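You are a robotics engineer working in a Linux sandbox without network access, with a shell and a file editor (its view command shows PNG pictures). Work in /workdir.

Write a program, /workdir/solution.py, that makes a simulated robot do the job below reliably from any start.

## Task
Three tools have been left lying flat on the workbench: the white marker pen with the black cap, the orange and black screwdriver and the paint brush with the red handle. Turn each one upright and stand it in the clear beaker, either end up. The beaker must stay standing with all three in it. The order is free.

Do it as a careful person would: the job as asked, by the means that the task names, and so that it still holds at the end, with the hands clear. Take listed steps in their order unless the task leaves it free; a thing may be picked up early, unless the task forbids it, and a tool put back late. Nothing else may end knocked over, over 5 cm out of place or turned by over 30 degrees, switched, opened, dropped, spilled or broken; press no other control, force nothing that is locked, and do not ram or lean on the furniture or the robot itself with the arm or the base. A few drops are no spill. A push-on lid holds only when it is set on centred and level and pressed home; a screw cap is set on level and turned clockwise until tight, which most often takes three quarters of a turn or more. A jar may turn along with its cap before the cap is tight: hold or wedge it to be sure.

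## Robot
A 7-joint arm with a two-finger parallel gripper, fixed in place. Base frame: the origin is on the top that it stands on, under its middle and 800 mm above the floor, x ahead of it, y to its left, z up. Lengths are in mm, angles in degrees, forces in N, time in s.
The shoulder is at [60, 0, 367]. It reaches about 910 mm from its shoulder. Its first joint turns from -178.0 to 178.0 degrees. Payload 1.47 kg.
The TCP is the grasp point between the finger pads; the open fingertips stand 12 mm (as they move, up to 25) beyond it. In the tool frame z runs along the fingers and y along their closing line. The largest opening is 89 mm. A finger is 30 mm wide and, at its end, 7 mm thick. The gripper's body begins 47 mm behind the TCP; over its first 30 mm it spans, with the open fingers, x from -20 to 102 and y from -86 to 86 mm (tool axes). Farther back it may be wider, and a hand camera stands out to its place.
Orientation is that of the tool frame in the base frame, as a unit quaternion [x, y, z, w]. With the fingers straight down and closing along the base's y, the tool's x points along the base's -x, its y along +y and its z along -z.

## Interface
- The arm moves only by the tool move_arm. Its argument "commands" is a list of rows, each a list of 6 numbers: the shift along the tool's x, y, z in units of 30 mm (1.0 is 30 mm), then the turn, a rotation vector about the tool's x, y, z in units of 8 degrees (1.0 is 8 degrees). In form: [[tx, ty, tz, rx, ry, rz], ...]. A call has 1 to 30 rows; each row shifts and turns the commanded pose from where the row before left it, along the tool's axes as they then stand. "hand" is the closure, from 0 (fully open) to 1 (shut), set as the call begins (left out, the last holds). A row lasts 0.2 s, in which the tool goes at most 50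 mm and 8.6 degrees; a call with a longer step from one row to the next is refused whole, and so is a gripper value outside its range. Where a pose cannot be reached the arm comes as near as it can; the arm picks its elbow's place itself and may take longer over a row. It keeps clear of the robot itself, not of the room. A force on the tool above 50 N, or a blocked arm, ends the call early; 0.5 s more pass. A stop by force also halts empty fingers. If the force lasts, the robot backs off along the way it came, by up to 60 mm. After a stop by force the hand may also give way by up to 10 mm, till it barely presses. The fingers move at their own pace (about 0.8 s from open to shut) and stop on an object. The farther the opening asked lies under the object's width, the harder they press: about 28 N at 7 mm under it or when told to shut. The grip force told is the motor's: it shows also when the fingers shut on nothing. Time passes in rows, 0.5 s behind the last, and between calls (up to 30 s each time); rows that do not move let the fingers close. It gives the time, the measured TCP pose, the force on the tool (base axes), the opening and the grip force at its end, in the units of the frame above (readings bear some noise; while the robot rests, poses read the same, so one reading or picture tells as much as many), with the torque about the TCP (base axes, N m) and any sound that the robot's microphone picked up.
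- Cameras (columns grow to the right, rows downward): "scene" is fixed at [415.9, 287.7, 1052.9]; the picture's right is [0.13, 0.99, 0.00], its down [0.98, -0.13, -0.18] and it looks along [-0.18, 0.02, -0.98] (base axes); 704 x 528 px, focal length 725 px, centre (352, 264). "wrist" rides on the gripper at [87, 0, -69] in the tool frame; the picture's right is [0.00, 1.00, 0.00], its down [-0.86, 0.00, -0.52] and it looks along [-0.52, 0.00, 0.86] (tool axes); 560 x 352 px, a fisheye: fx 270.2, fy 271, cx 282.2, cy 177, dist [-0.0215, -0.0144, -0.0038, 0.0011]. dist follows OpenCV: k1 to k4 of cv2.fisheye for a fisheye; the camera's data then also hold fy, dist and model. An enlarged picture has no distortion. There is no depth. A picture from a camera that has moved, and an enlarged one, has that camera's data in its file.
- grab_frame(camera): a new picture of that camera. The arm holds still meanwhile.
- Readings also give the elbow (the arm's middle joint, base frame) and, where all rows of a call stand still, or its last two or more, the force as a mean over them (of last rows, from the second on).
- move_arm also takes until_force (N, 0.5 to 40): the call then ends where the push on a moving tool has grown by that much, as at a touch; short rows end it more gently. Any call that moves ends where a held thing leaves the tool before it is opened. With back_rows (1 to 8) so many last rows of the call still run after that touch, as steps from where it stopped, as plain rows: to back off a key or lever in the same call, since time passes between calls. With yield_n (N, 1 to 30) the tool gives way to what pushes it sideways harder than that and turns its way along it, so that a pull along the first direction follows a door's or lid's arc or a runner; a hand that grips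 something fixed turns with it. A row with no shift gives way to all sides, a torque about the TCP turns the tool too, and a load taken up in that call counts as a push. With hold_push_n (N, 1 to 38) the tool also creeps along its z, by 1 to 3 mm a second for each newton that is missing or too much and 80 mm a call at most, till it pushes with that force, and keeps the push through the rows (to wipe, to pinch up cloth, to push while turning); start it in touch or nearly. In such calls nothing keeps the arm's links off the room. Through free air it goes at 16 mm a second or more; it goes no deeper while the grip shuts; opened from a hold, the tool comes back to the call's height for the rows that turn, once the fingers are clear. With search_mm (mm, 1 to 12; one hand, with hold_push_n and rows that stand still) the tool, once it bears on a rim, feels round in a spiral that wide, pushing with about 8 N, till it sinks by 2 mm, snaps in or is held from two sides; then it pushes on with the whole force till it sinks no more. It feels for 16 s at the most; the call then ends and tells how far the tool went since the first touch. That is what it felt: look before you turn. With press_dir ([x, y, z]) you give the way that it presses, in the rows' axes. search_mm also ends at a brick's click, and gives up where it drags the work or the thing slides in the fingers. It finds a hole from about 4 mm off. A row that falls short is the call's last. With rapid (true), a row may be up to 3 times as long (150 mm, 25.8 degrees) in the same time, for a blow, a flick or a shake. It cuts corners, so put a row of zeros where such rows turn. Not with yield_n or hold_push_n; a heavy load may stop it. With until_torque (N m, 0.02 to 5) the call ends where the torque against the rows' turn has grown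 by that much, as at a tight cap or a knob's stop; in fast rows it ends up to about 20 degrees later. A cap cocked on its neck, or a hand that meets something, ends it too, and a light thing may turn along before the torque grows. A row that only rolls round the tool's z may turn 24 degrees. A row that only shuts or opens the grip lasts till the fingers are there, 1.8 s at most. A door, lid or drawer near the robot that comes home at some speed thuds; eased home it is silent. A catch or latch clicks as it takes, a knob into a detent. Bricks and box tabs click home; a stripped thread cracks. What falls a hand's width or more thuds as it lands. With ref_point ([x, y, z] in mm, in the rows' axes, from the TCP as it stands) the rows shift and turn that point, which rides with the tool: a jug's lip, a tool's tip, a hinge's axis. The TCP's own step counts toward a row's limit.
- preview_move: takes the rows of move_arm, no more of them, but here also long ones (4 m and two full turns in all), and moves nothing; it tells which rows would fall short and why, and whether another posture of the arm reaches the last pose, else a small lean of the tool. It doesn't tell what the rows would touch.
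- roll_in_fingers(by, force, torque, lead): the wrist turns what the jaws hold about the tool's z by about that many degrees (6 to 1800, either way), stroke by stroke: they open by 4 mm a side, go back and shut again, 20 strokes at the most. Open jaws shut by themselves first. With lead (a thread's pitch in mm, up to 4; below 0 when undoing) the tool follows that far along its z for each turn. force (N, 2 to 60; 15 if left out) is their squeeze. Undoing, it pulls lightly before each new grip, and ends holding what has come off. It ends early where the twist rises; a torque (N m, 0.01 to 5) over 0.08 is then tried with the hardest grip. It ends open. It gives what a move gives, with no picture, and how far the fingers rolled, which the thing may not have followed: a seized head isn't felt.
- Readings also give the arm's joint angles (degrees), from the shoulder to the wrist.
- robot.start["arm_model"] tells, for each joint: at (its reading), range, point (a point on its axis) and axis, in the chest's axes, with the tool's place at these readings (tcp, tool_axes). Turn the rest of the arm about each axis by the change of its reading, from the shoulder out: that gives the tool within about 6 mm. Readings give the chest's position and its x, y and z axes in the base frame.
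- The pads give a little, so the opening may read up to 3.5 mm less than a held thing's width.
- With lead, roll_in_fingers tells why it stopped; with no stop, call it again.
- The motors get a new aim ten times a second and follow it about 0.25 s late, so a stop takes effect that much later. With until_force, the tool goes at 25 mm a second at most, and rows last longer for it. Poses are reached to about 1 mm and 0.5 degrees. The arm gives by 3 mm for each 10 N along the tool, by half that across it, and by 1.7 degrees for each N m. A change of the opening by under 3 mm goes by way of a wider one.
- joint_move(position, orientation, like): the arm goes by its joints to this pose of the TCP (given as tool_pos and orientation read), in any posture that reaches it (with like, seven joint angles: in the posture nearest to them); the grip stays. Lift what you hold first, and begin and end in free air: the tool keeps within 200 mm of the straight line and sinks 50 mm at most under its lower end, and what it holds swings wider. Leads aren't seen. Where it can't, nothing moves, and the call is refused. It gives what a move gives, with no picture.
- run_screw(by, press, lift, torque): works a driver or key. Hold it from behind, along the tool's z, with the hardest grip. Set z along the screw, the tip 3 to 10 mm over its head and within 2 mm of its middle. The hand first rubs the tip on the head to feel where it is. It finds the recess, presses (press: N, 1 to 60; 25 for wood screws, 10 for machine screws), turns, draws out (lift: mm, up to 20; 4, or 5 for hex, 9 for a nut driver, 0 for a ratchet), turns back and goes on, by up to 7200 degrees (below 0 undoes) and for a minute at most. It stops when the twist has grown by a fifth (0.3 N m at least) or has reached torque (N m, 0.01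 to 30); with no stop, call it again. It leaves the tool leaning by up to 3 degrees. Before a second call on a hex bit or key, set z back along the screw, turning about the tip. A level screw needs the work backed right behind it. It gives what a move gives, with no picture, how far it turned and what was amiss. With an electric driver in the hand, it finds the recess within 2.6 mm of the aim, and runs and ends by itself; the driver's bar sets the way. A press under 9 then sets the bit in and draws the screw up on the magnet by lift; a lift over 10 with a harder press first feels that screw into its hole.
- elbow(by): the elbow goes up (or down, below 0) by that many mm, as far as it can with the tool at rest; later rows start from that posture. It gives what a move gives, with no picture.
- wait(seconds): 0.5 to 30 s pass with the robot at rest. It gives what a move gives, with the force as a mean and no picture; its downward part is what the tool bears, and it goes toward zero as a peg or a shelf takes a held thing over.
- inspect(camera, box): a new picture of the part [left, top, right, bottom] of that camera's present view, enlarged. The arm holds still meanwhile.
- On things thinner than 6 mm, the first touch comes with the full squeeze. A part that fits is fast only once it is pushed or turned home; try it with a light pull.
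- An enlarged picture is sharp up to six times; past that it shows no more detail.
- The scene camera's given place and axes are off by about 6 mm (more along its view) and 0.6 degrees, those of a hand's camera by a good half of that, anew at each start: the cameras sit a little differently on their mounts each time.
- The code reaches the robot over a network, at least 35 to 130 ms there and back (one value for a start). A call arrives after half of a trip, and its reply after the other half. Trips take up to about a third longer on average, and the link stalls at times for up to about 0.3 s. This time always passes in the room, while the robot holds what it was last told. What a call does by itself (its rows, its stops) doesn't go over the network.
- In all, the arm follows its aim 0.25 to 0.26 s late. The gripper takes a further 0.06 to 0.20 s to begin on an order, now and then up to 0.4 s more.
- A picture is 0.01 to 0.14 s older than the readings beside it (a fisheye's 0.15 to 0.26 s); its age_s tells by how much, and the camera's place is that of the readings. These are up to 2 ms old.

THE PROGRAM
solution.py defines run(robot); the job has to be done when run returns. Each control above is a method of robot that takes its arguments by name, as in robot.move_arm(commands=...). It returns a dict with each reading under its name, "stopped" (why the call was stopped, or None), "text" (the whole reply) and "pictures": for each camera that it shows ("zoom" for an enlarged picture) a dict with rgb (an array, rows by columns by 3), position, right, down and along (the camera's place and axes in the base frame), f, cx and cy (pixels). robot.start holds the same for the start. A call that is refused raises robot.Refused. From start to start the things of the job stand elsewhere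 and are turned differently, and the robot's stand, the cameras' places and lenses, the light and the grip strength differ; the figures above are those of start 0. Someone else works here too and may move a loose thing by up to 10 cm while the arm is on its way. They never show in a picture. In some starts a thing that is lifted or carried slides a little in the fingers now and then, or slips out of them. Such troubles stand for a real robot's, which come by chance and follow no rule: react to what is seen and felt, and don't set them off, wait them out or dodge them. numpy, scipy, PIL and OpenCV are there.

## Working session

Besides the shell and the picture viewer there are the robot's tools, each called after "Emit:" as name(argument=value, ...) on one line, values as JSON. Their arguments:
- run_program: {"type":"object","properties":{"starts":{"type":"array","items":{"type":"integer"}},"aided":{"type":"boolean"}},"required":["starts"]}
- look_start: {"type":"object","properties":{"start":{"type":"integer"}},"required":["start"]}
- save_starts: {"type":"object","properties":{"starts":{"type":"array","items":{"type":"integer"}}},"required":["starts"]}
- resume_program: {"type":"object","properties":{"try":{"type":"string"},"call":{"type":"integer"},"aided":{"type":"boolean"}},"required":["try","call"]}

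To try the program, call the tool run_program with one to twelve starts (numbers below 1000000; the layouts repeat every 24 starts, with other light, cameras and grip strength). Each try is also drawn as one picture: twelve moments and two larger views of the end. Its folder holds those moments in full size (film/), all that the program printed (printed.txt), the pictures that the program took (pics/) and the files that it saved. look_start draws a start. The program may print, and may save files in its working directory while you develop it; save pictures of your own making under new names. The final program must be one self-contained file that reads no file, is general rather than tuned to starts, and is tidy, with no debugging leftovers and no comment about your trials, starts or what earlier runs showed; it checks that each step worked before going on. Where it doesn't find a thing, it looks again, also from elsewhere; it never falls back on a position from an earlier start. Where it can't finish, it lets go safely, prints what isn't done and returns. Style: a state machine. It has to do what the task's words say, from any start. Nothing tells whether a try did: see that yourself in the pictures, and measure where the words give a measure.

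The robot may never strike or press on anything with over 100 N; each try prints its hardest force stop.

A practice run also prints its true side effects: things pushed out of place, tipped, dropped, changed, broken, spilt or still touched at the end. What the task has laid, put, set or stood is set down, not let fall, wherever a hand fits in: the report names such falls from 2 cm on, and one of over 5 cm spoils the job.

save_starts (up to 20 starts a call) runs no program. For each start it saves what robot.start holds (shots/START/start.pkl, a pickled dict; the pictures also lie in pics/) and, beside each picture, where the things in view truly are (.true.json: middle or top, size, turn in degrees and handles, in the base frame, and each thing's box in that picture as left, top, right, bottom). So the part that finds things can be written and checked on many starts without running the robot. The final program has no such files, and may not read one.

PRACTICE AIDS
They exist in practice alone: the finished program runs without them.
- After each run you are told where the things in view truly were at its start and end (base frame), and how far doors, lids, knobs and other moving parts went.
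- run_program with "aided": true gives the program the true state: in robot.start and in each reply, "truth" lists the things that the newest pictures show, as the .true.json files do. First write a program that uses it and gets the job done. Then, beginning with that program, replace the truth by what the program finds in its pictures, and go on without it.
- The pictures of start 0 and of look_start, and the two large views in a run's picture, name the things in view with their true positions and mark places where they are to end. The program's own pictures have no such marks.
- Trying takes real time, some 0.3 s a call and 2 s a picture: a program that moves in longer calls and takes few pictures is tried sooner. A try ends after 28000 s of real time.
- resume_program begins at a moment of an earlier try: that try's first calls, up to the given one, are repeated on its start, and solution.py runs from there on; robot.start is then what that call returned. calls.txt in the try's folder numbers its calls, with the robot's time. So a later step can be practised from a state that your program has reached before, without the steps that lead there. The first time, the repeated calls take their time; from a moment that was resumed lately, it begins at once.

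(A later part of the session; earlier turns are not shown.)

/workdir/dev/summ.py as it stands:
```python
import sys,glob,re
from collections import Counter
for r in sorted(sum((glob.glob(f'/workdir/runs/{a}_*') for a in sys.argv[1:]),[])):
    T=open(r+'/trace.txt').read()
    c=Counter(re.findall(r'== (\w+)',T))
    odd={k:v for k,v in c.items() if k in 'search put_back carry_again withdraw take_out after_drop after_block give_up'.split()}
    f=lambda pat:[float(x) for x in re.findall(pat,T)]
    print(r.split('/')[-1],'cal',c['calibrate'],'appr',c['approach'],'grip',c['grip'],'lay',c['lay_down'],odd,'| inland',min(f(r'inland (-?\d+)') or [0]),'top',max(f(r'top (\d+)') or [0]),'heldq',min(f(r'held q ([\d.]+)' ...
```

Emit:
run_program(starts=[120,121,122,123,124,125,126,127,128,129,130,131], aided=true)

```text
start 120: the program ran to its end; ended at 404 s after 253 calls; force stops 0; side effects: none; picture: runs/023_start120/film.png
truly, at the start (base frame, mm): marker pen middle [459.0, 376.0, 8.0], turned -135.0 degrees; lab beaker middle [295.0, 404.0, 48.0], turned 62.0 degrees; cross screwdriver middle [187.0, 233.0, 15.0], turned -83.0 degrees; grease brush middle [459.0, 531.0, 8.0], turned -42.0 degrees; housing lid middle [495.0, 212.0, 56.0], turned -132.0 degrees; marker cap middle [497.0, 339.0, 8.0], turned -135.0 degrees; module housing middle [498.0, 216.0, 26.0], turned -132.0 degrees
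truly, at the end (base frame, mm): marker pen middle [298.0, 427.0, 79.0], turned -134.0 degrees; lab beaker middle [295.0, 404.0, 48.0], turned 62.0 degrees; cross screwdriver middle [278.0, 411.0, 105.0], turned 170.0 degrees; grease brush middle [316.0, 405.0, 113.0], turned 50.0 degrees; housing lid middle [495.0, 212.0, 56.0], turned -132.0 degrees; clip jaw middle [432.0, 93.0, 13.0], turned to -0.0 degrees (shut 0.0, open 20.0); clip jaw middle [355.0, 87.0, 13.0], turned to -0.0 degrees (shut 0.0, open 20.0); housing lid middle [576.0, 138.0, 56.0], turned -140.0 degrees; mounting clip middle [361.0, 99.0, 10.0], turned -115.0 degrees; mounting clip middle [445.0, 92.0, 10.0], turned 175.0 degrees; module housing middle [498.0, 216.0, 26.0], turned -132.0 degrees; mounting clip middle [421.0, 18.0, 10.0], turned -60.0 degrees; clip jaw middle [428.0, 6.0, 13.0], turned to -0.0 degrees (shut 0.0, open 20.0); spacer middle [343.0, 11.0, 8.0], turned -95.0 degrees; module housing middle [580.0, 142.0, 26.0], turned -140.0 degrees; spacer middle [258.0, -25.0, 8.0], turned -135.0 degrees
truly, parts that move: clip jaw turns from 0 (shut) to 20 (open) degrees: -0 at the start, -0 to -0 on the way, -0 at the end; clip jaw turns from 0 (shut) to 20 (open) degrees: -0 at the start, -0 to -0 on the way, -0 at the end; clip jaw turns from 0 (shut) to 20 (open) degrees: -0 at the start, -0 to -0 on the way, -0 at the end; parts scale tare button slides from 0 (shut) to 2 (open) mm: -0 at the start, -0 to -0 on the way, -0 at the end; clip jaw turns from 0 (shut) to 20 (open) degrees: -0 at the start, -0 to -0 on the way, -0 at the end
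The screwdriver has slipped out of the fingers.
The marker pen has slipped out of the fingers.
The marker pen has slipped out of the fingers.
{'survey': 10, 'choose': 10, 'calibrate': 1, 'approach': 8, 'grip': 7, 'after_drop': 3, 'after_block': 3, 'carry': 3, 'aim': 3, 'insert': 3, 'release': 3, 'draw_back': 3, 'check': 6, 'lay_down': 1, 'let_go': 1, 'finish': 1, 'report': 1} 253 calls

start 121: the program ran to its end; ended at 240 s after 141 calls; force stops 0; side effects: none; picture: runs/023_start121/film.png
truly, at the start (base frame, mm): marker pen middle [494.0, 411.0, 8.0], turned -135.0 degrees; lab beaker middle [378.0, 334.0, 48.0], turned 74.0 degrees; cross screwdriver middle [242.0, 260.0, 15.0], turned 140.0 degrees; grease brush middle [529.0, 594.0, 8.0], turned -73.0 degrees
truly, at the end (base frame, mm): marker pen middle [363.0, 320.0, 79.0], turned 154.0 degrees; lab beaker middle [377.0, 334.0, 48.0], turned 73.0 degrees; cross screwdriver middle [365.0, 342.0, 106.0], turned 4.0 degrees; grease brush middle [372.0, 317.0, 108.0], turned -128.0 degrees; clip jaw middle [390.0, 122.0, 13.0], turned to -0.0 degrees (shut 0.0, open 20.0); clip jaw middle [463.0, 41.0, 13.0], turned to -0.0 degrees (shut 0.0, open 20.0); spacer middle [378.0, 46.0, 8.0], turned -95.0 degrees; clip jaw middle [467.0, 128.0, 13.0], turned to -0.0 degrees (shut 0.0, open 20.0); mounting clip middle [456.0, 53.0, 10.0], turned -60.0 degrees; mounting clip middle [396.0, 134.0, 10.0], turned -115.0 degrees; mounting clip middle [481.0, 127.0, 10.0], turned 175.0 degrees; housing lid middle [530.0, 247.0, 56.0], turned -132.0 degrees; spacer middle [293.0, 11.0, 8.0], turned -135.0 degrees; housing lid middle [611.0, 173.0, 56.0], turned -140.0 degrees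; reject bin middle [431.0, -106.0, 33.0], turned -138.0 degrees; spacer tray middle [559.0, -7.0, 7.0], turned -131.0 degrees
truly, parts that move: clip jaw turns from 0 (shut) to 20 (open) degrees: -0 at the start, -0 to -0 on the way, -0 at the end; clip jaw turns from 0 (shut) to 20 (open) degrees: -0 at the start, -0 to -0 on the way, -0 at the end; parts scale tare button slides from 0 (shut) to 2 (open) mm: -0 at the start, -0 to -0 on the way, -0 at the end; clip jaw turns from 0 (shut) to 20 (open) degrees: -0 at the start, -0 to -0 on the way, -0 at the end; clip jaw turns from 0 (shut) to 20 (open) degrees: -0 at the start, -0 to -0 on the way, -0 at the end
{'survey': 5, 'choose': 5, 'calibrate': 1, 'approach': 3, 'grip': 3, 'carry': 3, 'aim': 3, 'insert': 3, 'release': 3, 'draw_back': 3, 'check': 3, 'finish': 1, 'report': 1} 141 calls

start 122: the program ran to its end; ended at 455 s after 272 calls; force stops 0; side effects: none; picture: runs/023_start122/film.png
truly, at the start (base frame, mm): marker pen middle [423.0, 340.0, 8.0], turned -135.0 degrees; lab beaker middle [274.0, 141.0, 48.0], turned 66.0 degrees; cross screwdriver middle [210.0, 286.0, 15.0], turned 35.0 degrees; grease brush middle [559.0, 524.0, 8.0], turned 80.0 degrees; housing lid middle [459.0, 176.0, 56.0], turned -132.0 degrees; marker cap middle [462.0, 304.0, 8.0], turned -135.0 degrees; module housing middle [463.0, 180.0, 26.0], turned -132.0 degrees; test card middle [573.0, 297.0, 0.0], turned -131.0 degrees; housing lid middle [540.0, 103.0, 56.0], turned -140.0 degrees; parts scale tare button middle [636.0, 411.0, 19.0], slid to -0.0 (shut 0.0, open 2.0); module housing middle [544.0, 106.0, 26.0], turned -140.0 degrees; rubber stamp middle [675.0, 230.0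, 39.0], turned -125.0 degrees; clip jaw middle [396.0, 58.0, 13.0], turned to -0.0 degrees (shut 0.0, open 20.0); mounting clip middle [325.0, 64.0, 10.0], turned -115.0 degrees; mounting clip middle [410.0, 57.0, 10.0], turned 175.0 degrees; clip jaw middle [319.0, 51.0, 13.0], turned to -0.0 degrees (shut 0.0, open 20.0)
truly, at the end (base frame, mm): marker pen middle [265.0, 120.0, 79.0], turned 180.0 degrees; lab beaker middle [273.0, 140.0, 48.0], turned 66.0 degrees; cross screwdriver middle [260.0, 142.0, 106.0], turned 11.0 degrees; grease brush middle [275.0, 143.0, 114.0], turned 180.0 degrees; housing lid middle [459.0, 176.0, 56.0], turned -132.0 degrees; housing lid middle [540.0, 103.0, 56.0], turned -140.0 degrees; clip jaw middle [396.0, 58.0, 13.0], turned to -0.0 degrees (shut 0.0, open 20.0); module housing middle [463.0, 180.0, 26.0], turned -132.0 degrees; mounting clip middle [410.0, 57.0, 10.0], turned 175.0 degrees; clip jaw middle [319.0, 51.0, 13.0], turned to -0.0 degrees (shut 0.0, open 20.0); mounting clip middle [325.0, 64.0, 10.0], turned -115.0 degrees; module housing middle [544.0, 106.0, 26.0], turned -140.0 degrees; clip jaw middle [392.0, -30.0, 13.0], turned to -0.0 degrees (shut 0.0, open 20.0); mounting clip middle [385.0, -18.0, 10.0], turned -60.0 degrees; spacer middle [308.0, -25.0, 8.0], turned -95.0 degrees; spacer middle [535.0, -58.0, 13.0], turned -55.0 degrees
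truly, parts that move: parts scale tare button slides from 0 (shut) to 2 (open) mm: -0 at the start, -0 to -0 on the way, -0 at the end; clip jaw turns from 0 (shut) to 20 (open) degrees: -0 at the start, -0 to -0 on the way, -0 at the end; clip jaw turns from 0 (shut) to 20 (open) degrees: -0 at the start, -0 to -0 on the way, -0 at the end; clip jaw turns from 0 (shut) to 20 (open) degrees: -0 at the start, -0 to -0 on the way, -0 at the end; clip jaw turns from 0 (shut) to 20 (open) degrees: -0 at the start, -0 to -0 on the way, -0 at the end
The paint brush has slipped out of the fingers.
The paint brush has slipped out of the fingers.
The paint brush has slipped out of the fingers.
{'survey': 11, 'choose': 11, 'calibrate': 1, 'approach': 9, 'grip': 9, 'let_go': 3, 'drag': 1, 'carry': 4, 'aim': 3, 'insert': 3, 'release': 3, 'draw_back': 3, 'check': 7, 'lay_down': 1, 'after_drop': 3, 'after_block': 3, 'finish': 1, 'report': 1} 272 calls

start 123: the program ran to its end; ended at 332 s after 183 calls; force stops 0; side effects: none; picture: runs/023_start123/film.png
truly, at the start (base frame, mm): marker pen middle [494.0, 411.0, 8.0], turned -135.0 degrees; lab beaker middle [375.0, 500.0, 48.0], turned -146.0 degrees; cross screwdriver middle [185.0, 274.0, 15.0], turned 15.0 degrees; grease brush middle [505.0, 503.0, 8.0], turned -45.0 degrees; clip jaw middle [463.0, 41.0, 13.0], turned to -0.0 degrees (shut 0.0, open 20.0); mounting clip middle [456.0, 53.0, 10.0], turned -60.0 degrees; clip jaw middle [467.0, 129.0, 13.0], turned to -0.0 degrees (shut 0.0, open 20.0); spacer middle [378.0, 46.0, 8.0], turned -95.0 degrees; clip jaw middle [390.0, 122.0, 13.0], turned to -0.0 degrees (shut 0.0, open 20.0); mounting clip middle [481.0, 127.0, 10.0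], turned 175.0 degrees; reject bin middle [431.0, -106.0, 33.0], turned -138.0 degrees; spacer tray middle [559.0, -7.0, 7.0], turned -131.0 degrees; spacer middle [546.0, -57.0, 13.0], turned 25.0 degrees; spacer middle [576.0, -22.0, 13.0], turned -15.0 degrees; housing lid middle [611.0, 173.0, 56.0], turned -140.0 degrees; mounting clip middle [396.0, 134.0, 10.0], turned -115.0 degrees
truly, at the end (base frame, mm): marker pen middle [389.0, 517.0, 79.0], turned 148.0 degrees; lab beaker middle [376.0, 502.0, 48.0], turned -144.0 degrees; cross screwdriver middle [367.0, 512.0, 106.0], turned -63.0 degrees; grease brush middle [391.0, 507.0, 109.0], turned 52.0 degrees; clip jaw middle [463.0, 41.0, 13.0], turned to -0.0 degrees (shut 0.0, open 20.0); clip jaw middle [390.0, 122.0, 13.0], turned to -0.0 degrees (shut 0.0, open 20.0); spacer middle [378.0, 46.0, 8.0], turned -95.0 degrees; mounting clip middle [456.0, 53.0, 10.0], turned -60.0 degrees; clip jaw middle [467.0, 129.0, 13.0], turned to -0.0 degrees (shut 0.0, open 20.0); mounting clip middle [396.0, 134.0, 10.0], turned -115.0 degrees; mounting clip middle [481.0, 127.0, 10.0], turned 175.0 degrees; housing lid middle [530.0, 247.0, 56.0], turned -132.0 degrees; housing lid middle [611.0, 173.0, 56.0], turned -140.0 degrees; spacer middle [293.0, 11.0, 8.0], turned -135.0 degrees; reject bin middle [431.0, -106.0, 33.0], turned -138.0 degrees; spacer tray middle [559.0, -7.0, 7.0], turned -131.0 degrees
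truly, parts that move: clip jaw turns from 0 (shut) to 20 (open) degrees: -0 at the start, -0 to -0 on the way, -0 at the end; clip jaw turns from 0 (shut) to 20 (open) degrees: -0 at the start, -0 to -0 on the way, -0 at the end; clip jaw turns from 0 (shut) to 20 (open) degrees: -0 at the start, -0 to -0 on the way, -0 at the end; parts scale tare button slides from 0 (shut) to 2 (open) mm: -0 at the start, -0 to -0 on the way, -0 at the end; clip jaw turns from 0 (shut) to 20 (open) degrees: -0 at the start, -0 to -0 on the way, -0 at the end
{'survey': 7, 'choose': 7, 'calibrate': 1, 'approach': 5, 'grip': 4, 'carry': 3, 'aim': 3, 'insert': 3, 'release': 3, 'draw_back': 3, 'check': 4, 'lay_down': 1, 'let_go': 1, 'finish': 1, 'report': 1} 183 calls

start 124: the program ran to its end; ended at 256 s after 163 calls; force stops 0; side effects: none; picture: runs/023_start124/film.png
truly, at the start (base frame, mm): marker pen middle [340.0, -424.0, 8.0], turned 135.0 degrees; lab beaker middle [199.0, -324.0, 48.0], turned 74.0 degrees; cross screwdriver middle [152.0, -169.0, 15.0], turned 30.0 degrees; grease brush middle [508.0, -441.0, 8.0], turned -143.0 degrees; housing lid middle [103.0, -540.0, 56.0], turned 130.0 degrees; clip jaw middle [-30.0, -392.0, 13.0], turned to -0.0 degrees (shut 0.0, open 20.0); spacer middle [-93.0, -505.0, 13.0], turned -105.0 degrees; mounting clip middle [-18.0, -385.0, 10.0], turned -150.0 degrees; spacer tray middle [-78.0, -488.0, 7.0], turned 139.0 degrees; spacer middle [-58.0, -535.0, 13.0], turned -145.0 degrees; clip jaw middle [58.0, -396.0, 13.0], turned to -0.0 degrees (shut 0.0, open 20.0); spacer middle [-128.0, -475.0, 13.0], turned -65.0 degrees; mounting clip middle [57.0, -410.0, 10.0], turned 85.0 degrees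; housing lid middle [176.0, -459.0, 56.0], turned 138.0 degrees; clip jaw middle [51.0, -319.0, 13.0], turned to -0.0 degrees (shut 0.0, open 20.0); spacer middle [-25.0, -308.0, 8.0], turned 175.0 degrees
truly, at the end (base frame, mm): marker pen middle [220.0, -327.0, 79.0], turned 87.0 degrees; lab beaker middle [199.0, -324.0, 48.0], turned 74.0 degrees; cross screwdriver middle [203.0, -313.0, 105.0], turned -110.0 degrees; grease brush middle [186.0, -333.0, 114.0], turned 34.0 degrees; clip jaw middle [-30.0, -392.0, 13.0], turned to -0.0 degrees (shut 0.0, open 20.0); mounting clip middle [-18.0, -385.0, 10.0], turned -150.0 degrees; spacer middle [-25.0, -308.0, 8.0], turned 175.0 degrees; clip jaw middle [51.0, -319.0, 13.0], turned to -0.0 degrees (shut 0.0, open 20.0); clip jaw middle [58.0, -396.0, 13.0], turned to -0.0 degrees (shut 0.0, open 20.0); mounting clip middle [64.0, -325.0, 10.0], turned 155.0 degrees; mounting clip middle [57.0, -410.0, 10.0], turned 85.0 degrees; reject bin middle [-177.0, -361.0, 33.0], turned 132.0 degrees; spacer middle [-60.0, -223.0, 8.0], turned 135.0 degrees; housing lid middle [103.0, -540.0, 56.0], turned 130.0 degrees; spacer middle [-128.0, -475.0, 13.0], turned -65.0 degrees; spacer tray middle [-78.0, -488.0, 7.0], turned 139.0 degrees
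truly, parts that move: clip jaw turns from 0 (shut) to 20 (open) degrees: -0 at the start, -0 to -0 on the way, -0 at the end; clip jaw turns from 0 (shut) to 20 (open) degrees: -0 at the start, -0 to -0 on the way, -0 at the end; clip jaw turns from 0 (shut) to 20 (open) degrees: -0 at the start, -0 to -0 on the way, -0 at the end; parts scale tare button slides from 0 (shut) to 2 (open) mm: -0 at the start, -0 to -0 on the way, -0 at the end; clip jaw turns from 0 (shut) to 20 (open) degrees: -0 at the start, -0 to -0 on the way, -0 at the end
{'survey': 6, 'choose': 6, 'calibrate': 1, 'approach': 4, 'grip': 4, 'lay_down': 1, 'let_go': 1, 'carry': 3, 'aim': 3, 'insert': 3, 'release': 3, 'draw_back': 3, 'check': 3, 'finish': 1, 'report': 1} 163 calls

start 125: the program ran to its end; ended at 305 s after 189 calls; force stops 0; side effects: none; picture: runs/023_start125/film.png
truly, at the start (base frame, mm): marker pen middle [459.0, 376.0, 8.0], turned -135.0 degrees; lab beaker middle [235.0, 363.0, 48.0], turned 66.0 degrees; cross screwdriver middle [247.0, 248.0, 15.0], turned -135.0 degrees; grease brush middle [511.0, 578.0, 8.0], turned -34.0 degrees
truly, at the end (base frame, mm): marker pen middle [217.0, 288.0, 79.0], turned -125.0 degrees; lab beaker middle [202.0, 302.0, 48.0], turned 69.0 degrees; cross screwdriver middle [196.0, 296.0, 105.0], turned 44.0 degrees; grease brush middle [205.0, 321.0, 114.0], turned -105.0 degrees
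truly, parts that move: clip jaw turns from 0 (shut) to 20 (open) degrees: -0 at the start, -0 to -0 on the way, -0 at the end; clip jaw turns from 0 (shut) to 20 (open) degrees: -0 at the start, -0 to -0 on the way, -0 at the end; clip jaw turns from 0 (shut) to 20 (open) degrees: -0 at the start, -0 to -0 on the way, -0 at the end; parts scale tare button slides from 0 (shut) to 2 (open) mm: -0 at the start, -0 to -0 on the way, -0 at the end; clip jaw turns from 0 (shut) to 20 (open) degrees: -0 at the start, -0 to -0 on the way, -0 at the end
{'survey': 7, 'choose': 7, 'calibrate': 1, 'approach': 5, 'grip': 5, 'lay_down': 2, 'let_go': 2, 'carry': 3, 'aim': 3, 'insert': 3, 'release': 3, 'draw_back': 3, 'check': 4, 'finish': 1, 'report': 1} 189 calls

start 126: the program ran to its end; ended at 331 s after 202 calls; force stops 0; side effects: none; picture: runs/023_start126/film.png
truly, at the start (base frame, mm): marker pen middle [459.0, 376.0, 8.0], turned -135.0 degrees; lab beaker middle [357.0, 444.0, 48.0], turned -20.0 degrees; cross screwdriver middle [231.0, 302.0, 15.0], turned -160.0 degrees; grease brush middle [535.0, 518.0, 8.0], turned -142.0 degrees; housing lid middle [495.0, 212.0, 56.0], turned -132.0 degrees; marker cap middle [497.0, 339.0, 8.0], turned -135.0 degrees; module housing middle [498.0, 216.0, 26.0], turned -132.0 degrees
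truly, at the end (base frame, mm): marker pen middle [371.0, 460.0, 79.0], turned 162.0 degrees; lab beaker middle [355.0, 445.0, 48.0], turned -20.0 degrees; cross screwdriver middle [350.0, 452.0, 105.0], turned -58.0 degrees; grease brush middle [359.0, 428.0, 114.0], turned 101.0 degrees; housing lid middle [495.0, 212.0, 56.0], turned -132.0 degrees; clip jaw middle [432.0, 93.0, 13.0], turned to -0.0 degrees (shut 0.0, open 20.0); housing lid middle [576.0, 138.0, 56.0], turned -140.0 degrees; clip jaw middle [355.0, 87.0, 13.0], turned to -0.0 degrees (shut 0.0, open 20.0); mounting clip middle [445.0, 92.0, 10.0], turned 175.0 degrees; mounting clip middle [361.0, 99.0, 10.0], turned -115.0 degrees; clip jaw middle [428.0, 6.0, 13.0], turned to -0.0 degrees (shut 0.0, open 20.0); mounting clip middle [421.0, 18.0, 10.0], turned -60.0 degrees; spacer middle [343.0, 11.0, 8.0], turned -95.0 degrees; module housing middle [498.0, 216.0, 26.0], turned -132.0 degrees; module housing middle [580.0, 142.0, 26.0], turned -140.0 degrees; spacer tray middle [523.0, -42.0, 7.0], turned -131.0 degrees
truly, parts that move: clip jaw turns from 0 (shut) to 20 (open) degrees: -0 at the start, -0 to -0 on the way, -0 at the end; clip jaw turns from 0 (shut) to 20 (open) degrees: -0 at the start, -0 to -0 on the way, -0 at the end; clip jaw turns from 0 (shut) to 20 (open) degrees: -0 at the start, -0 to -0 on the way, -0 at the end; parts scale tare button slides from 0 (shut) to 2 (open) mm: -0 at the start, -0 to -0 on the way, -0 at the end; clip jaw turns from 0 (shut) to 20 (open) degrees: -0 at the start, -0 to -0 on the way, -0 at the end
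{'survey': 7, 'choose': 7, 'calibrate': 1, 'approach': 5, 'grip': 5, 'carry': 3, 'aim': 3, 'insert': 3, 'release': 3, 'draw_back': 3, 'check': 5, 'lay_down': 2, 'let_go': 2, 'finish': 1, 'report': 1} 202 calls

start 127: the program ran to its end; ended at 374 s after 227 calls; force stops 0; side effects: none; picture: runs/023_start127/film.png
truly, at the start (base frame, mm): marker pen middle [494.0, 411.0, 8.0], turned -135.0 degrees; lab beaker middle [391.0, 305.0, 48.0], turned -156.0 degrees; cross screwdriver middle [222.0, 290.0, 15.0], turned -126.0 degrees; grease brush middle [546.0, 618.0, 8.0], turned 70.0 degrees; housing lid middle [530.0, 247.0, 56.0], turned -132.0 degrees; clip jaw middle [390.0, 122.0, 13.0], turned to -0.0 degrees (shut 0.0, open 20.0); mounting clip middle [396.0, 134.0, 10.0], turned -115.0 degrees; clip jaw middle [467.0, 128.0, 13.0], turned to -0.0 degrees (shut 0.0, open 20.0); spacer middle [378.0, 46.0, 8.0], turned -95.0 degrees; mounting clip middle [481.0, 127.0, 10.0], turned 175.0 degrees; mounting clip middle [456.0, 53.0, 10.0], turned -60.0 degrees; clip jaw middle [463.0, 41.0, 13.0], turned to -0.0 degrees (shut 0.0, open 20.0); housing lid middle [611.0, 173.0, 56.0], turned -140.0 degrees; module housing middle [534.0, 251.0, 26.0], turned -132.0 degrees; spacer middle [293.0, 11.0, 8.0], turned -135.0 degrees
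truly, at the end (base frame, mm): marker pen middle [371.0, 298.0, 79.0], turned -40.0 degrees; lab beaker middle [392.0, 308.0, 48.0], turned -157.0 degrees; cross screwdriver middle [392.0, 296.0, 105.0], turned 115.0 degrees; grease brush middle [376.0, 322.0, 113.0], turned -177.0 degrees; clip jaw middle [390.0, 122.0, 13.0], turned to -0.0 degrees (shut 0.0, open 20.0); housing lid middle [530.0, 247.0, 56.0], turned -132.0 degrees; mounting clip middle [396.0, 134.0, 10.0], turned -115.0 degrees; clip jaw middle [467.0, 128.0, 13.0], turned to -0.0 degrees (shut 0.0, open 20.0); mounting clip middle [481.0, 127.0, 10.0], turned 175.0 degrees; spacer middle [378.0, 46.0, 8.0], turned -95.0 degrees; mounting clip middle [456.0, 53.0, 10.0], turned -60.0 degrees; clip jaw middle [463.0, 41.0, 13.0], turned to -0.0 degrees (shut 0.0, open 20.0); housing lid middle [611.0, 173.0, 56.0], turned -140.0 degrees; module housing middle [534.0, 251.0, 26.0], turned -132.0 degrees; spacer middle [293.0, 11.0, 8.0], turned -135.0 degrees; module housing middle [615.0, 177.0, 26.0], turned -140.0 degrees
truly, parts that move: clip jaw turns from 0 (shut) to 20 (open) degrees: -0 at the start, -0 to -0 on the way, -0 at the end; clip jaw turns from 0 (shut) to 20 (open) degrees: -0 at the start, -0 to -0 on the way, -0 at the end; clip jaw turns from 0 (shut) to 20 (open) degrees: -0 at the start, -0 to -0 on the way, -0 at the end; parts scale tare button slides from 0 (shut) to 2 (open) mm: -0 at the start, -0 to -0 on the way, -0 at the end; clip jaw turns from 0 (shut) to 20 (open) degrees: -0 at the start, -0 to -0 on the way, -0 at the end
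{'survey': 9, 'choose': 9, 'calibrate': 1, 'approach': 7, 'grip': 7, 'let_go': 4, 'drag': 1, 'lay_down': 2, 'carry': 3, 'aim': 3, 'insert': 3, 'release': 3, 'draw_back': 3, 'check': 4, 'finish': 1, 'report': 1} 227 calls

start 128: the program ran to its end; ended at 267 s after 165 calls; force stops 0; side effects: none; picture: runs/023_start128/film.png
truly, at the start (base frame, mm): marker pen middle [540.0, -59.0, 8.0], turned 180.0 degrees; lab beaker middle [405.0, -40.0, 48.0], turned 36.0 degrees; cross screwdriver middle [230.0, 40.0, 15.0], turned -86.0 degrees; grease brush middle [633.0, -35.0, 8.0], turned 83.0 degrees
truly, at the end (base frame, mm): marker pen middle [395.0, -59.0, 79.0], turned 161.0 degrees; lab beaker middle [404.0, -41.0, 48.0], turned 36.0 degrees; cross screwdriver middle [392.0, -37.0, 106.0], turned 11.0 degrees; grease brush middle [408.0, -57.0, 109.0], turned -107.0 degrees
truly, parts that move: clip jaw turns from 0 (shut) to 20 (open) degrees: -0 at the start, -0 to -0 on the way, -0 at the end; clip jaw turns from 0 (shut) to 20 (open) degrees: -0 at the start, -0 to -0 on the way, -0 at the end; parts scale tare button slides from 0 (shut) to 2 (open) mm: -0 at the start, -0 to -0 on the way, -0 at the end; clip jaw turns from 0 (shut) to 20 (open) degrees: -0 at the start, -0 to -0 on the way, -0 at the end; clip jaw turns from 0 (shut) to 20 (open) degrees: -0 at the start, -0 to -0 on the way, -0 at the end
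{'survey': 6, 'choose': 6, 'calibrate': 1, 'approach': 4, 'grip': 4, 'lay_down': 1, 'let_go': 1, 'carry': 3, 'aim': 3, 'insert': 3, 'release': 3, 'draw_back': 3, 'check': 3, 'finish': 1, 'report': 1} 165 calls

start 129: the program ran to its end; ended at 427 s after 259 calls; force stops 0; side effects: none; picture: runs/023_start129/film.png
truly, at the start (base frame, mm): marker pen middle [494.0, 411.0, 8.0], turned -135.0 degrees; lab beaker middle [373.0, 414.0, 48.0], turned 146.0 degrees; cross screwdriver middle [276.0, 263.0, 15.0], turned -124.0 degrees; grease brush middle [460.0, 576.0, 8.0], turned -155.0 degrees; housing lid middle [530.0, 247.0, 56.0], turned -132.0 degrees; housing lid middle [611.0, 173.0, 56.0], turned -140.0 degrees; clip jaw middle [467.0, 129.0, 13.0], turned to -0.0 degrees (shut 0.0, open 20.0); mounting clip middle [481.0, 127.0, 10.0], turned 175.0 degrees; clip jaw middle [390.0, 122.0, 13.0], turned to -0.0 degrees (shut 0.0, open 20.0); mounting clip middle [396.0, 134.0, 10.0], turned -115.0 degrees; module housing middle [534.0, 251.0, 26.0], turned -132.0 degrees; clip jaw middle [463.0, 41.0, 13.0], turned to -0.0 degrees (shut 0.0, open 20.0); mounting clip middle [456.0, 53.0, 10.0], turned -60.0 degrees; module housing middle [615.0, 177.0, 26.0], turned -140.0 degrees; spacer middle [378.0, 46.0, 8.0], turned -95.0 degrees; spacer tray middle [559.0, -7.0, 7.0], turned -131.0 degrees
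truly, at the end (base frame, mm): marker pen middle [355.0, 400.0, 79.0], turned 139.0 degrees; lab beaker middle [372.0, 414.0, 48.0], turned 146.0 degrees; cross screwdriver middle [357.0, 425.0, 105.0], turned 143.0 degrees; grease brush middle [397.0, 404.0, 114.0], turned -49.0 degrees; clip jaw middle [390.0, 122.0, 13.0], turned to -0.0 degrees (shut 0.0, open 20.0); housing lid middle [531.0, 247.0, 56.0], turned -132.0 degrees; mounting clip middle [396.0, 134.0, 10.0], turned -115.0 degrees; clip jaw middle [467.0, 129.0, 13.0], turned to -0.0 degrees (shut 0.0, open 20.0); mounting clip middle [481.0, 127.0, 10.0], turned 175.0 degrees; spacer middle [378.0, 46.0, 8.0], turned -95.0 degrees; mounting clip middle [456.0, 53.0, 10.0], turned -60.0 degrees; clip jaw middle [463.0, 41.0, 13.0], turned to -0.0 degrees (shut 0.0, open 20.0); housing lid middle [611.0, 173.0, 56.0], turned -140.0 degrees; module housing middle [535.0, 251.0, 26.0], turned -132.0 degrees; spacer middle [293.0, 11.0, 8.0], turned -135.0 degrees; module housing middle [615.0, 177.0, 26.0], turned -140.0 degrees
truly, parts that move: clip jaw turns from 0 (shut) to 20 (open) degrees: -0 at the start, -0 to -0 on the way, -0 at the end; clip jaw turns from 0 (shut) to 20 (open) degrees: -0 at the start, -0 to -0 on the way, -0 at the end; clip jaw turns from 0 (shut) to 20 (open) degrees: -0 at the start, -0 to -0 on the way, -0 at the end; parts scale tare button slides from 0 (shut) to 2 (open) mm: -0 at the start, -0 to -0 on the way, -0 at the end; clip jaw turns from 0 (shut) to 20 (open) degrees: -0 at the start, -0 to -0 on the way, -0 at the end
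The screwdriver has slipped out of the fingers.
{'survey': 10, 'choose': 10, 'calibrate': 1, 'approach': 8, 'grip': 8, 'lay_down': 4, 'let_go': 4, 'carry': 4, 'after_drop': 1, 'after_block': 1, 'aim': 3, 'insert': 3, 'release': 3, 'draw_back': 3, 'check': 5, 'finish': 1, 'report': 1} 259 calls

start 130: the program ran to its end; ended at 259 s after 164 calls; force stops 0; side effects: none; picture: runs/023_start130/film.png
truly, at the start (base frame, mm): marker pen middle [459.0, 375.0, 8.0], turned -135.0 degrees; lab beaker middle [333.0, 435.0, 48.0], turned -55.0 degrees; cross screwdriver middle [208.0, 199.0, 15.0], turned -58.0 degrees; grease brush middle [518.0, 525.0, 8.0], turned 158.0 degrees
truly, at the end (base frame, mm): marker pen middle [318.0, 419.0, 79.0], turned 146.0 degrees; lab beaker middle [333.0, 435.0, 48.0], turned -55.0 degrees; cross screwdriver middle [326.0, 440.0, 105.0], turned -34.0 degrees; grease brush middle [361.0, 427.0, 114.0], turned -27.0 degrees; housing lid middle [495.0, 212.0, 56.0], turned -132.0 degrees; clip jaw middle [432.0, 93.0, 13.0], turned to -0.0 degrees (shut 0.0, open 20.0); housing lid middle [576.0, 138.0, 56.0], turned -140.0 degrees; clip jaw middle [355.0, 86.0, 13.0], turned to -0.0 degrees (shut 0.0, open 20.0); mounting clip middle [361.0, 99.0, 10.0], turned -115.0 degrees; mounting clip middle [445.0, 92.0, 10.0], turned 175.0 degrees; clip jaw middle [428.0, 6.0, 13.0], turned to -0.0 degrees (shut 0.0, open 20.0); mounting clip middle [421.0, 18.0, 10.0], turned -60.0 degrees; module housing middle [499.0, 216.0, 26.0], turned -132.0 degrees; spacer middle [343.0, 11.0, 8.0], turned -95.0 degrees; module housing middle [580.0, 141.0, 26.0], turned -140.0 degrees; spacer tray middle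 [523.0, -42.0, 7.0], turned -131.0 degrees
truly, parts that move: clip jaw turns from 0 (shut) to 20 (open) degrees: -0 at the start, -0 to -0 on the way, -0 at the end; clip jaw turns from 0 (shut) to 20 (open) degrees: -0 at the start, -0 to -0 on the way, -0 at the end; clip jaw turns from 0 (shut) to 20 (open) degrees: -0 at the start, -0 to -0 on the way, -0 at the end; parts scale tare button slides from 0 (shut) to 2 (open) mm: -0 at the start, -0 to -0 on the way, -0 at the end; clip jaw turns from 0 (shut) to 20 (open) degrees: -0 at the start, -0 to -0 on the way, -0 at the end
{'survey': 6, 'choose': 6, 'calibrate': 1, 'approach': 4, 'grip': 4, 'carry': 3, 'aim': 3, 'insert': 3, 'release': 3, 'draw_back': 3, 'check': 4, 'lay_down': 1, 'let_go': 1, 'finish': 1, 'report': 1} 164 calls

start 131: the program ran to its end; ended at 275 s after 174 calls; force stops 0; side effects: none; picture: runs/023_start131/film.png
truly, at the start (base frame, mm): marker pen middle [423.0, 340.0, 8.0], turned -135.0 degrees; lab beaker middle [280.0, 404.0, 48.0], turned 90.0 degrees; cross screwdriver middle [213.0, 274.0, 15.0], turned -70.0 degrees; grease brush middle [481.0, 496.0, 8.0], turned -35.0 degrees; housing lid middle [459.0, 176.0, 56.0], turned -132.0 degrees; module housing middle [463.0, 180.0, 26.0], turned -132.0 degrees; marker cap middle [462.0, 304.0, 8.0], turned -135.0 degrees; housing lid middle [540.0, 103.0, 56.0], turned -140.0 degrees; test card middle [573.0, 297.0, 0.0], turned -131.0 degrees; module housing middle [544.0, 106.0, 26.0], turned -140.0 degrees; clip jaw middle [396.0, 58.0, 13.0], turned to -0.0 degrees (shut 0.0, open 20.0); mounting clip middle [410.0, 57.0, 10.0], turned 175.0 degrees; mounting clip middle [325.0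, 64.0, 10.0], turned -115.0 degrees; clip jaw middle [319.0, 51.0, 13.0], turned to -0.0 degrees (shut 0.0, open 20.0); rubber stamp middle [675.0, 230.0, 39.0], turned -125.0 degrees; parts scale tare button middle [636.0, 411.0, 19.0], slid to -0.0 (shut 0.0, open 2.0)
truly, at the end (base frame, mm): marker pen middle [286.0, 426.0, 79.0], turned 171.0 degrees; lab beaker middle [279.0, 404.0, 48.0], turned 90.0 degrees; cross screwdriver middle [270.0, 411.0, 105.0], turned -27.0 degrees; grease brush middle [288.0, 392.0, 114.0], turned 120.0 degrees; housing lid middle [459.0, 176.0, 56.0], turned -132.0 degrees; housing lid middle [540.0, 103.0, 56.0], turned -140.0 degrees; module housing middle [463.0, 180.0, 26.0], turned -132.0 degrees; clip jaw middle [396.0, 58.0, 13.0], turned to -0.0 degrees (shut 0.0, open 20.0); mounting clip middle [410.0, 57.0, 10.0], turned 175.0 degrees; clip jaw middle [319.0, 51.0, 13.0], turned to -0.0 degrees (shut 0.0, open 20.0); mounting clip middle [325.0, 64.0, 10.0], turned -115.0 degrees; module housing middle [544.0, 106.0, 26.0], turned -140.0 degrees; mounting clip middle [385.0, -18.0, 10.0], turned -60.0 degrees; clip jaw middle [392.0, -30.0, 13.0], turned to -0.0 degrees (shut 0.0, open 20.0); spacer middle [308.0, -25.0, 8.0], turned -95.0 degrees; spacer middle [535.0, -58.0, 13.0], turned -55.0 degrees
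truly, parts that move: clip jaw turns from 0 (shut) to 20 (open) degrees: -0 at the start, -0 to -0 on the way, -0 at the end; clip jaw turns from 0 (shut) to 20 (open) degrees: -0 at the start, -0 to -0 on the way, -0 at the end; parts scale tare button slides from 0 (shut) to 2 (open) mm: -0 at the start, -0 to -0 on the way, -0 at the end; clip jaw turns from 0 (shut) to 20 (open) degrees: -0 at the start, -0 to -0 on the way, -0 at the end; clip jaw turns from 0 (shut) to 20 (open) degrees: -0 at the start, -0 to -0 on the way, -0 at the end
{'survey': 6, 'choose': 6, 'calibrate': 1, 'approach': 4, 'grip': 4, 'carry': 3, 'aim': 3, 'insert': 3, 'release': 3, 'draw_back': 3, 'check': 4, 'lay_down': 1, 'let_go': 1, 'finish': 1, 'report': 1} 174 calls
```

```bash
cd /workdir; python dev/summ.py 023; for s in 022_start39 023_start122 023_start127; do echo "=== $s"; grep -E "==|!!!!|None|stop" runs/$s/trace.txt | grep -v -E "== (choose|survey|check|release|draw_back|aim|insert)" | cut -c1-150 | head -60; done
```

```text
023_start120 cal 1 appr 8 grip 7 lay 1 {'after_drop': 3, 'after_block': 3} | inland 100.0 top 223.0 heldq 0.83 standq 0.69 room [4.5] None: 0 0
023_start121 cal 1 appr 3 grip 3 lay 0 {} | inland 79.0 top 223.0 heldq 0.78 standq 0.6 room [3.2] None: 0 0
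023_start122 cal 1 appr 9 grip 9 lay 1 {'after_drop': 3, 'after_block': 3} | inland 108.0 top 254.0 heldq 0.59 standq 0.48 room [4.9] None: 1 1
023_start123 cal 1 appr 5 grip 4 lay 1 {} | inland 59.0 top 223.0 heldq 0.76 standq 0.4 room [3.7] None: 1 0
023_start124 cal 1 appr 4 grip 4 lay 1 {} | inland 96.0 top 254.0 heldq 0.77 standq 0.59 room [3.6] None: 0 0
023_start125 cal 1 appr 5 grip 5 lay 2 {} | inland 74.0 top 223.0 heldq 0.68 standq 0.69 room [3.6] None: 0 1
023_start126 cal 1 appr 5 grip 5 lay 2 {} | inland 76.0 top 263.0 heldq 0.76 standq 0.45 room [3.5] None: 1 0
023_start127 cal 1 appr 7 grip 7 lay 2 {} | inland 68.0 top 223.0 heldq 0.65 standq 0.65 room [3.1] None: 1 1
023_start128 cal 1 appr 4 grip 4 lay 1 {} | inland 75.0 top 254.0 heldq 0.71 standq 0.65 room [4.0] None: 0 0
023_start129 cal 1 appr 8 grip 8 lay 4 {'after_drop': 1, 'after_block': 1} | inland 45.0 top 238.0 heldq 0.71 standq 0.51 room [3.4] None: 1 0
023_start130 cal 1 appr 4 grip 4 lay 1 {} | inland 98.0 top 254.0 heldq 0.76 standq 0.57 room [3.6] None: 1 0
023_start131 cal 1 appr 4 grip 4 lay 1 {} | inland 85.0 top 235.0 heldq 0.81 standq 0.59 room [3.8] None: 0 0
=== 022_start39
    4 #2 == calibrate  
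   36 #17 == approach screwdriver ((132.0, 42, -4, False, 0), '')
   50 #24 == grip screwdriver 
   56 #30 == carry screwdriver 
      [stop] #45 move_arm stopped in row 12: the force on the tool changed by as much  F [-0.6, 0.4, 0.0] z 143.8 w 5.9
  104 #58 == approach marker pen ((72.0, 0, 0, True, 0), 'RELAY')
  116 #65 == grip marker pen 
  122 #71 == lay_down marker pen 
      [stop] #75 move_arm stopped in row 5: the force on the tool changed by as much a F [-0.3, 0.0, 0.5] z 28.2 w 16.5
  129 #75 == let_go marker pen 
  146 #87 == approach marker pen ((118.0, 42, 0, False, 0), '')
  157 #94 == grip marker pen 
  164 #102 == carry marker pen 
      [stop] #117 move_arm stopped in row 9: the force on the tool changed by as much a F [0.3, -0.2, 1.0] z 132.4 w 16.8
  210 #128 == approach paint brush ((147.0, 42, 0, False, 0), '')
      lying paint brush None q 0.26/4 last 0.13 
  224 #136 == grip paint brush 
  229 #140 == let_go paint brush 
  250 #151 == approach paint brush ((147.0, 42, 0, False, 0), '')
  265 #159 == grip paint brush 
  272 #167 == carry paint brush 
      [stop] #182 move_arm stopped in row 14: the force on the tool changed by as much  F [-0.7, 0.3, -0.1] z 153.9 w 51.1
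      beaker None q 0.26/6 last 0.26 
  318 #195 == finish paint brush 
  322 #196 == report paint brush 
=== 023_start122
    3 #2 == calibrate  
   37 #18 == approach screwdriver ((57.0, 25, -14, False, 0), 'DRAG')
      lying screwdriver None q 0.40/7 last 0.02 
   53 #26 == grip screwdriver 
   58 #30 == let_go screwdriver 
   67 #36 == approach screwdriver ((124.0, 12, -14, False, 0), 'DRAG')
   83 #43 == grip screwdriver 
   86 #46 == drag screwdriver 
   89 #47 == let_go screwdriver 
   97 #52 == approach screwdriver ((132.0, 42, -8, False, 0), '')
  109 #59 == grip screwdriver 
  114 #64 == carry screwdriver 
      [stop] #78 move_arm stopped in row 13: the force on the tool changed by as much  F [0.1, -0.9, 0.7] z 139.2 w 6.1
  161 #90 == approach marker pen ((118.0, 42, 0, False, 0), '')
  172 #97 == grip marker pen 
  180 #105 == carry marker pen 
      [stop] #119 move_arm stopped in row 11: the force on the tool changed by as much  F [0.4, 0.8, 0.6] z 133.3 w 16.9
  224 #130 == approach paint brush ((147.0, 12, 0, True, 0), 'RELAY')
  236 #137 == grip paint brush 
  241 #141 == lay_down paint brush 
  255 #146 == let_go paint brush 
  272 #157 == approach paint brush ((147.0, 42, 0, False, 0), '')
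  284 #164 == grip paint brush 
      [stop] #170 move_arm stopped in row 4: the held thing left the tool; the commanded pose is now the measured one F [0.7, 0.3, -0.3] z 109.3 w 0.3
!!!! The paint brush has slipped out of the fingers.
  292 #170 == after_drop paint brush 
  293 #171 == after_block paint brush 
  310 #181 == approach paint brush ((147.0, 42, 0, False, 0), '')
  323 #189 == grip paint brush 
      [stop] #193 move_arm stopped in row 4: the held thing left the tool; the commanded pose is now the measured one F [0.5, 0.1, 0.3] z 108.6 w 0.1
!!!! The paint brush has slipped out of the fingers.
  330 #193 == after_drop paint brush 
  331 #194 == after_block paint brush 
  349 #204 == approach paint brush ((147.0, 42, 0, False, 0), '')
  362 #211 == grip paint brush 
  368 #217 == carry paint brush 
      [stop] #218 move_arm stopped in row 8: the held thing left the tool; the commanded pose is now the measured one F [1.5, -0.4, -0.3] z 171.0 w 0.
!!!! The paint brush has slipped out of the fingers.
  371 #218 == after_drop paint brush 
  372 #219 == after_block paint brush 
  389 #229 == approach paint brush ((147.0, 42, 0, False, 0), '')
  402 #237 == grip paint brush 
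  411 #245 == carry paint brush 
      [stop] #260 move_arm stopped in row 7: the force on the tool changed by as much a F [-0.1, -1.3, 0.0] z 166.0 w 50.7
      beaker None q 0.24/6 last 0.17 
  452 #271 == finish paint brush 
  454 #272 == report paint brush 
=== 023_start127
    4 #2 == calibrate  
   34 #16 == approach screwdriver ((57.0, -12, 0, False, 0), 'RELAY')
      lying screwdriver None q 0.57/9 last 0.11 
   48 #24 == grip screwdriver 
   53 #28 == let_go screwdriver 
   60 #33 == approach screwdriver ((57.0, -12, 7, False, 0), 'DRAG')
   75 #40 == grip screwdriver 
   80 #44 == drag screwdriver 
   82 #45 == let_go screwdriver 
   89 #50 == approach screwdriver ((57.0, -12, 7, False, 0), 'RELAY')
  100 #57 == grip screwdriver 
  108 #63 == lay_down screwdriver 
      [stop] #67 move_arm stopped in row 5: the force on the tool changed by as much a F [0.5, 0.1, 0.7] z 33.1 w 34.3
  116 #67 == let_go screwdriver 
  123 #72 == approach screwdriver ((132.0, 42, -8, False, 0), '')
  135 #80 == grip screwdriver 
  142 #88 == carry screwdriver 
      [stop] #103 move_arm stopped in row 12: the force on the tool changed by as much  F [0.2, 0.0, 0.6] z 139.8 w 5.9
  187 #115 == approach marker pen ((118.0, 42, 0, False, 0), '')
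  200 #122 == grip marker pen 
  208 #130 == carry marker pen 
      [stop] #146 move_arm stopped in row 11: the force on the tool changed by as much  F [0.5, 0.8, 0.1] z 130.7 w 16.7
  257 #157 == approach paint brush ((79.0, 12, 0, True, 0), 'RELAY')
  269 #164 == grip paint brush 
  276 #170 == lay_down paint brush 
  286 #174 == let_go paint brush 
  304 #185 == approach paint brush ((147.0, 42, 0, False, 0), '')
  318 #192 == grip paint brush 
  326 #200 == carry paint brush 
      [stop] #215 move_arm stopped in row 14: the force on the tool changed by as much  F [-0.1, 0.6, 0.5] z 151.1 w 51.2
      beaker None q 0.19/6 last 0.17 
  370 #226 == finish paint brush 
  374 #227 == report paint brush 
```

```bash
cd /workdir; sed -n '/#128 == approach/,/#151 == approach/p' runs/022_start39/trace.txt | cut -c1-170; sed -n '/#16 == approach/,/#33 == approach/p' runs/023_start127/trace.txt | cut -c1-170; ls runs/022_start39/pics | sed -n 1,80p | tr '\n' ' '; cat dev/t_pics.py
```

```text
  210 #128 == approach paint brush ((147.0, 42, 0, False, 0), '')
      lying paint brush (array([518.5, 626.7]), -81) q 0.97/1 last 0.97 err [-1.1 -2.   0.5] tilt 0.0 (true 0)
      lying paint brush None q 0.26/4 last 0.13 
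  224 #136 == grip paint brush 
  229 #140 == let_go paint brush 
  234 #143 == survey paint brush 
      beaker [287.1 416.5] q 0.45/6 last 0.45 err [0.1 0.2]
      lying paint brush (array([442.4, 603.2]), -83) q 0.87/5 last 0.08 err [ 0.3 -2.1  0.5] tilt 0.0 (true 0)
  238 #145 == check paint brush 
      beaker [286.6 414.6] q 0.75/6 last 0.75 err [-0.4 -1.7]
      beaker [287.7 415.7] q 0.69/6 last 0.69 err [ 0.8 -0.6]
      standing marker pen q 0.73 foot [  3.  -19.6   6.1] mouth [-16.3 -15.8] was [  2.9 -19.7] [-16.2 -15.8] err [ 0.6 -2.5  0.8] tilt 77.3 (true 78)
      standing screwdriver q 0.69 foot [-10.2   7.5   1.6] mouth [-10.4   7.7] was [-10.1   7.4] [-10.3   7.4] err [-3.6 -0.4  0.6] tilt 89.8 (true 93)
  250 #151 == choose paint brush 
      plan paint brush side 0 room 3.1
  250 #151 == approach paint brush ((147.0, 42, 0, False, 0), '')
   34 #16 == approach screwdriver ((57.0, -12, 0, False, 0), 'RELAY')
      lying screwdriver (array([284.8, 373.3]), -127) q 0.87/1 last 0.87 err [ 0.8 -0.1 -2.3] tilt -3.0 (true 0)
      lying screwdriver None q 0.57/9 last 0.11 
   48 #24 == grip screwdriver 
   53 #28 == let_go screwdriver 
   57 #31 == survey screwdriver 
      beaker [391.  305.1] q 0.64/6 last 0.64 err [1.8 0.9]
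      lying screwdriver (array([255.5, 310.3]), -125) q 0.85/9 last 0.21 err [ 2.3  0.7 -2.1] tilt -3.0 (true 0)
      lying marker pen (array([549. , 354.6]), 136) q 0.68/1 last 0.68 err [ 1.1 -3.5  0.3] tilt 0.0 (true 0)
      lying paint brush (array([507.7, 505.8]), 70) q 0.91/1 last 0.91 err [ 1.1 -5.2  0.5] tilt 0.0 (true 0)
   60 #33 == choose screwdriver 
   60 #33 == approach screwdriver ((57.0, -12, 7, False, 0), 'DRAG')
000_scene.json 000_scene.png 000_wrist.json 000_wrist.png 002_scene.json 002_scene.png 007_zoom.json 007_zoom.png 011_zoom.json 011_zoom.png 016_zoom.json 016_zoom.png 019_scene.json 019_scene.png 021_scene.json 021_scene.png 025_zoom.json 025_zoom.png 030_zoom.json 030_zoom.png 037_zoom.json 037_zoom.png 041_zoom.json 041_zoom.png 045_zoom.json 045_zoom.png 054_zoom.json 054_zoom.png 064_scene.json 064_scene.png 069_zoom.json 069_zoom.png 072_zoom.json 072_zoom.png 076_zoom.json 076_zoom.png 081_zoom.json 081_zoom.png 099_scene.json 099_scene.png 103_zoom.json 103_zoom.png 107_zoom.json 107_zoom.png 110_zoom.json 110_zoom.png 115_zoom.json 115_zoom.png 124_zoom.json 124_zoom.png 127_zoom.json 127_zoom.png 131_zoom.json 131_zoom.png 139_zoom.json 139_zoom.png 147_scene.json 147_scene.png 150_zoom.json 150_zoom.png 153_zoom.json 153_zoom.png 158_zoom.json 158_zoom.png 162_zoom.json 162_zoom.png 172_scene.json 172_scene.png 175_zoom.json 175_zoom.png 178_zoom.json 178_zoom.png 183_zoom.json 183_zoom.png 187_zoom.json 187_zoom.png 196_zoom.json 196_zoom.png 199_zoom.json 199_zoom.png # usage: t_pics.py run:kind:i,j,k ...   draws logged fits
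exec(open('/workdir/dev/common.py').read())
ims=[]
for a in sys.argv[1:]:
    run,kind,idx=a.split(':'); L=[e for e in load_log('runs/'+run,kind) if e['views'][0].rgb.shape[1]!=704]
    for i in idx.split(','):
        e=L[int(i)]
        for v in e['views']:
            im=bgr(v)
            if 'tool' in e:
                T=TOOL[e['tool']]; off=e.get('beaker',0)
                if e['prior']: draw_tool(im,v,T,shifted(Pose(*e['prior']),off),(255,200,0))
                if e['result']: draw_tool(im,v,T,shifted(Pose(*e['result']),off))
            ims.append(label(im,v.file[5:16]+v.file[-13:-9]))
print(ims[0].shape); sheet(ims,4,'dev/t.png',480/ims[0].shape[0])
```

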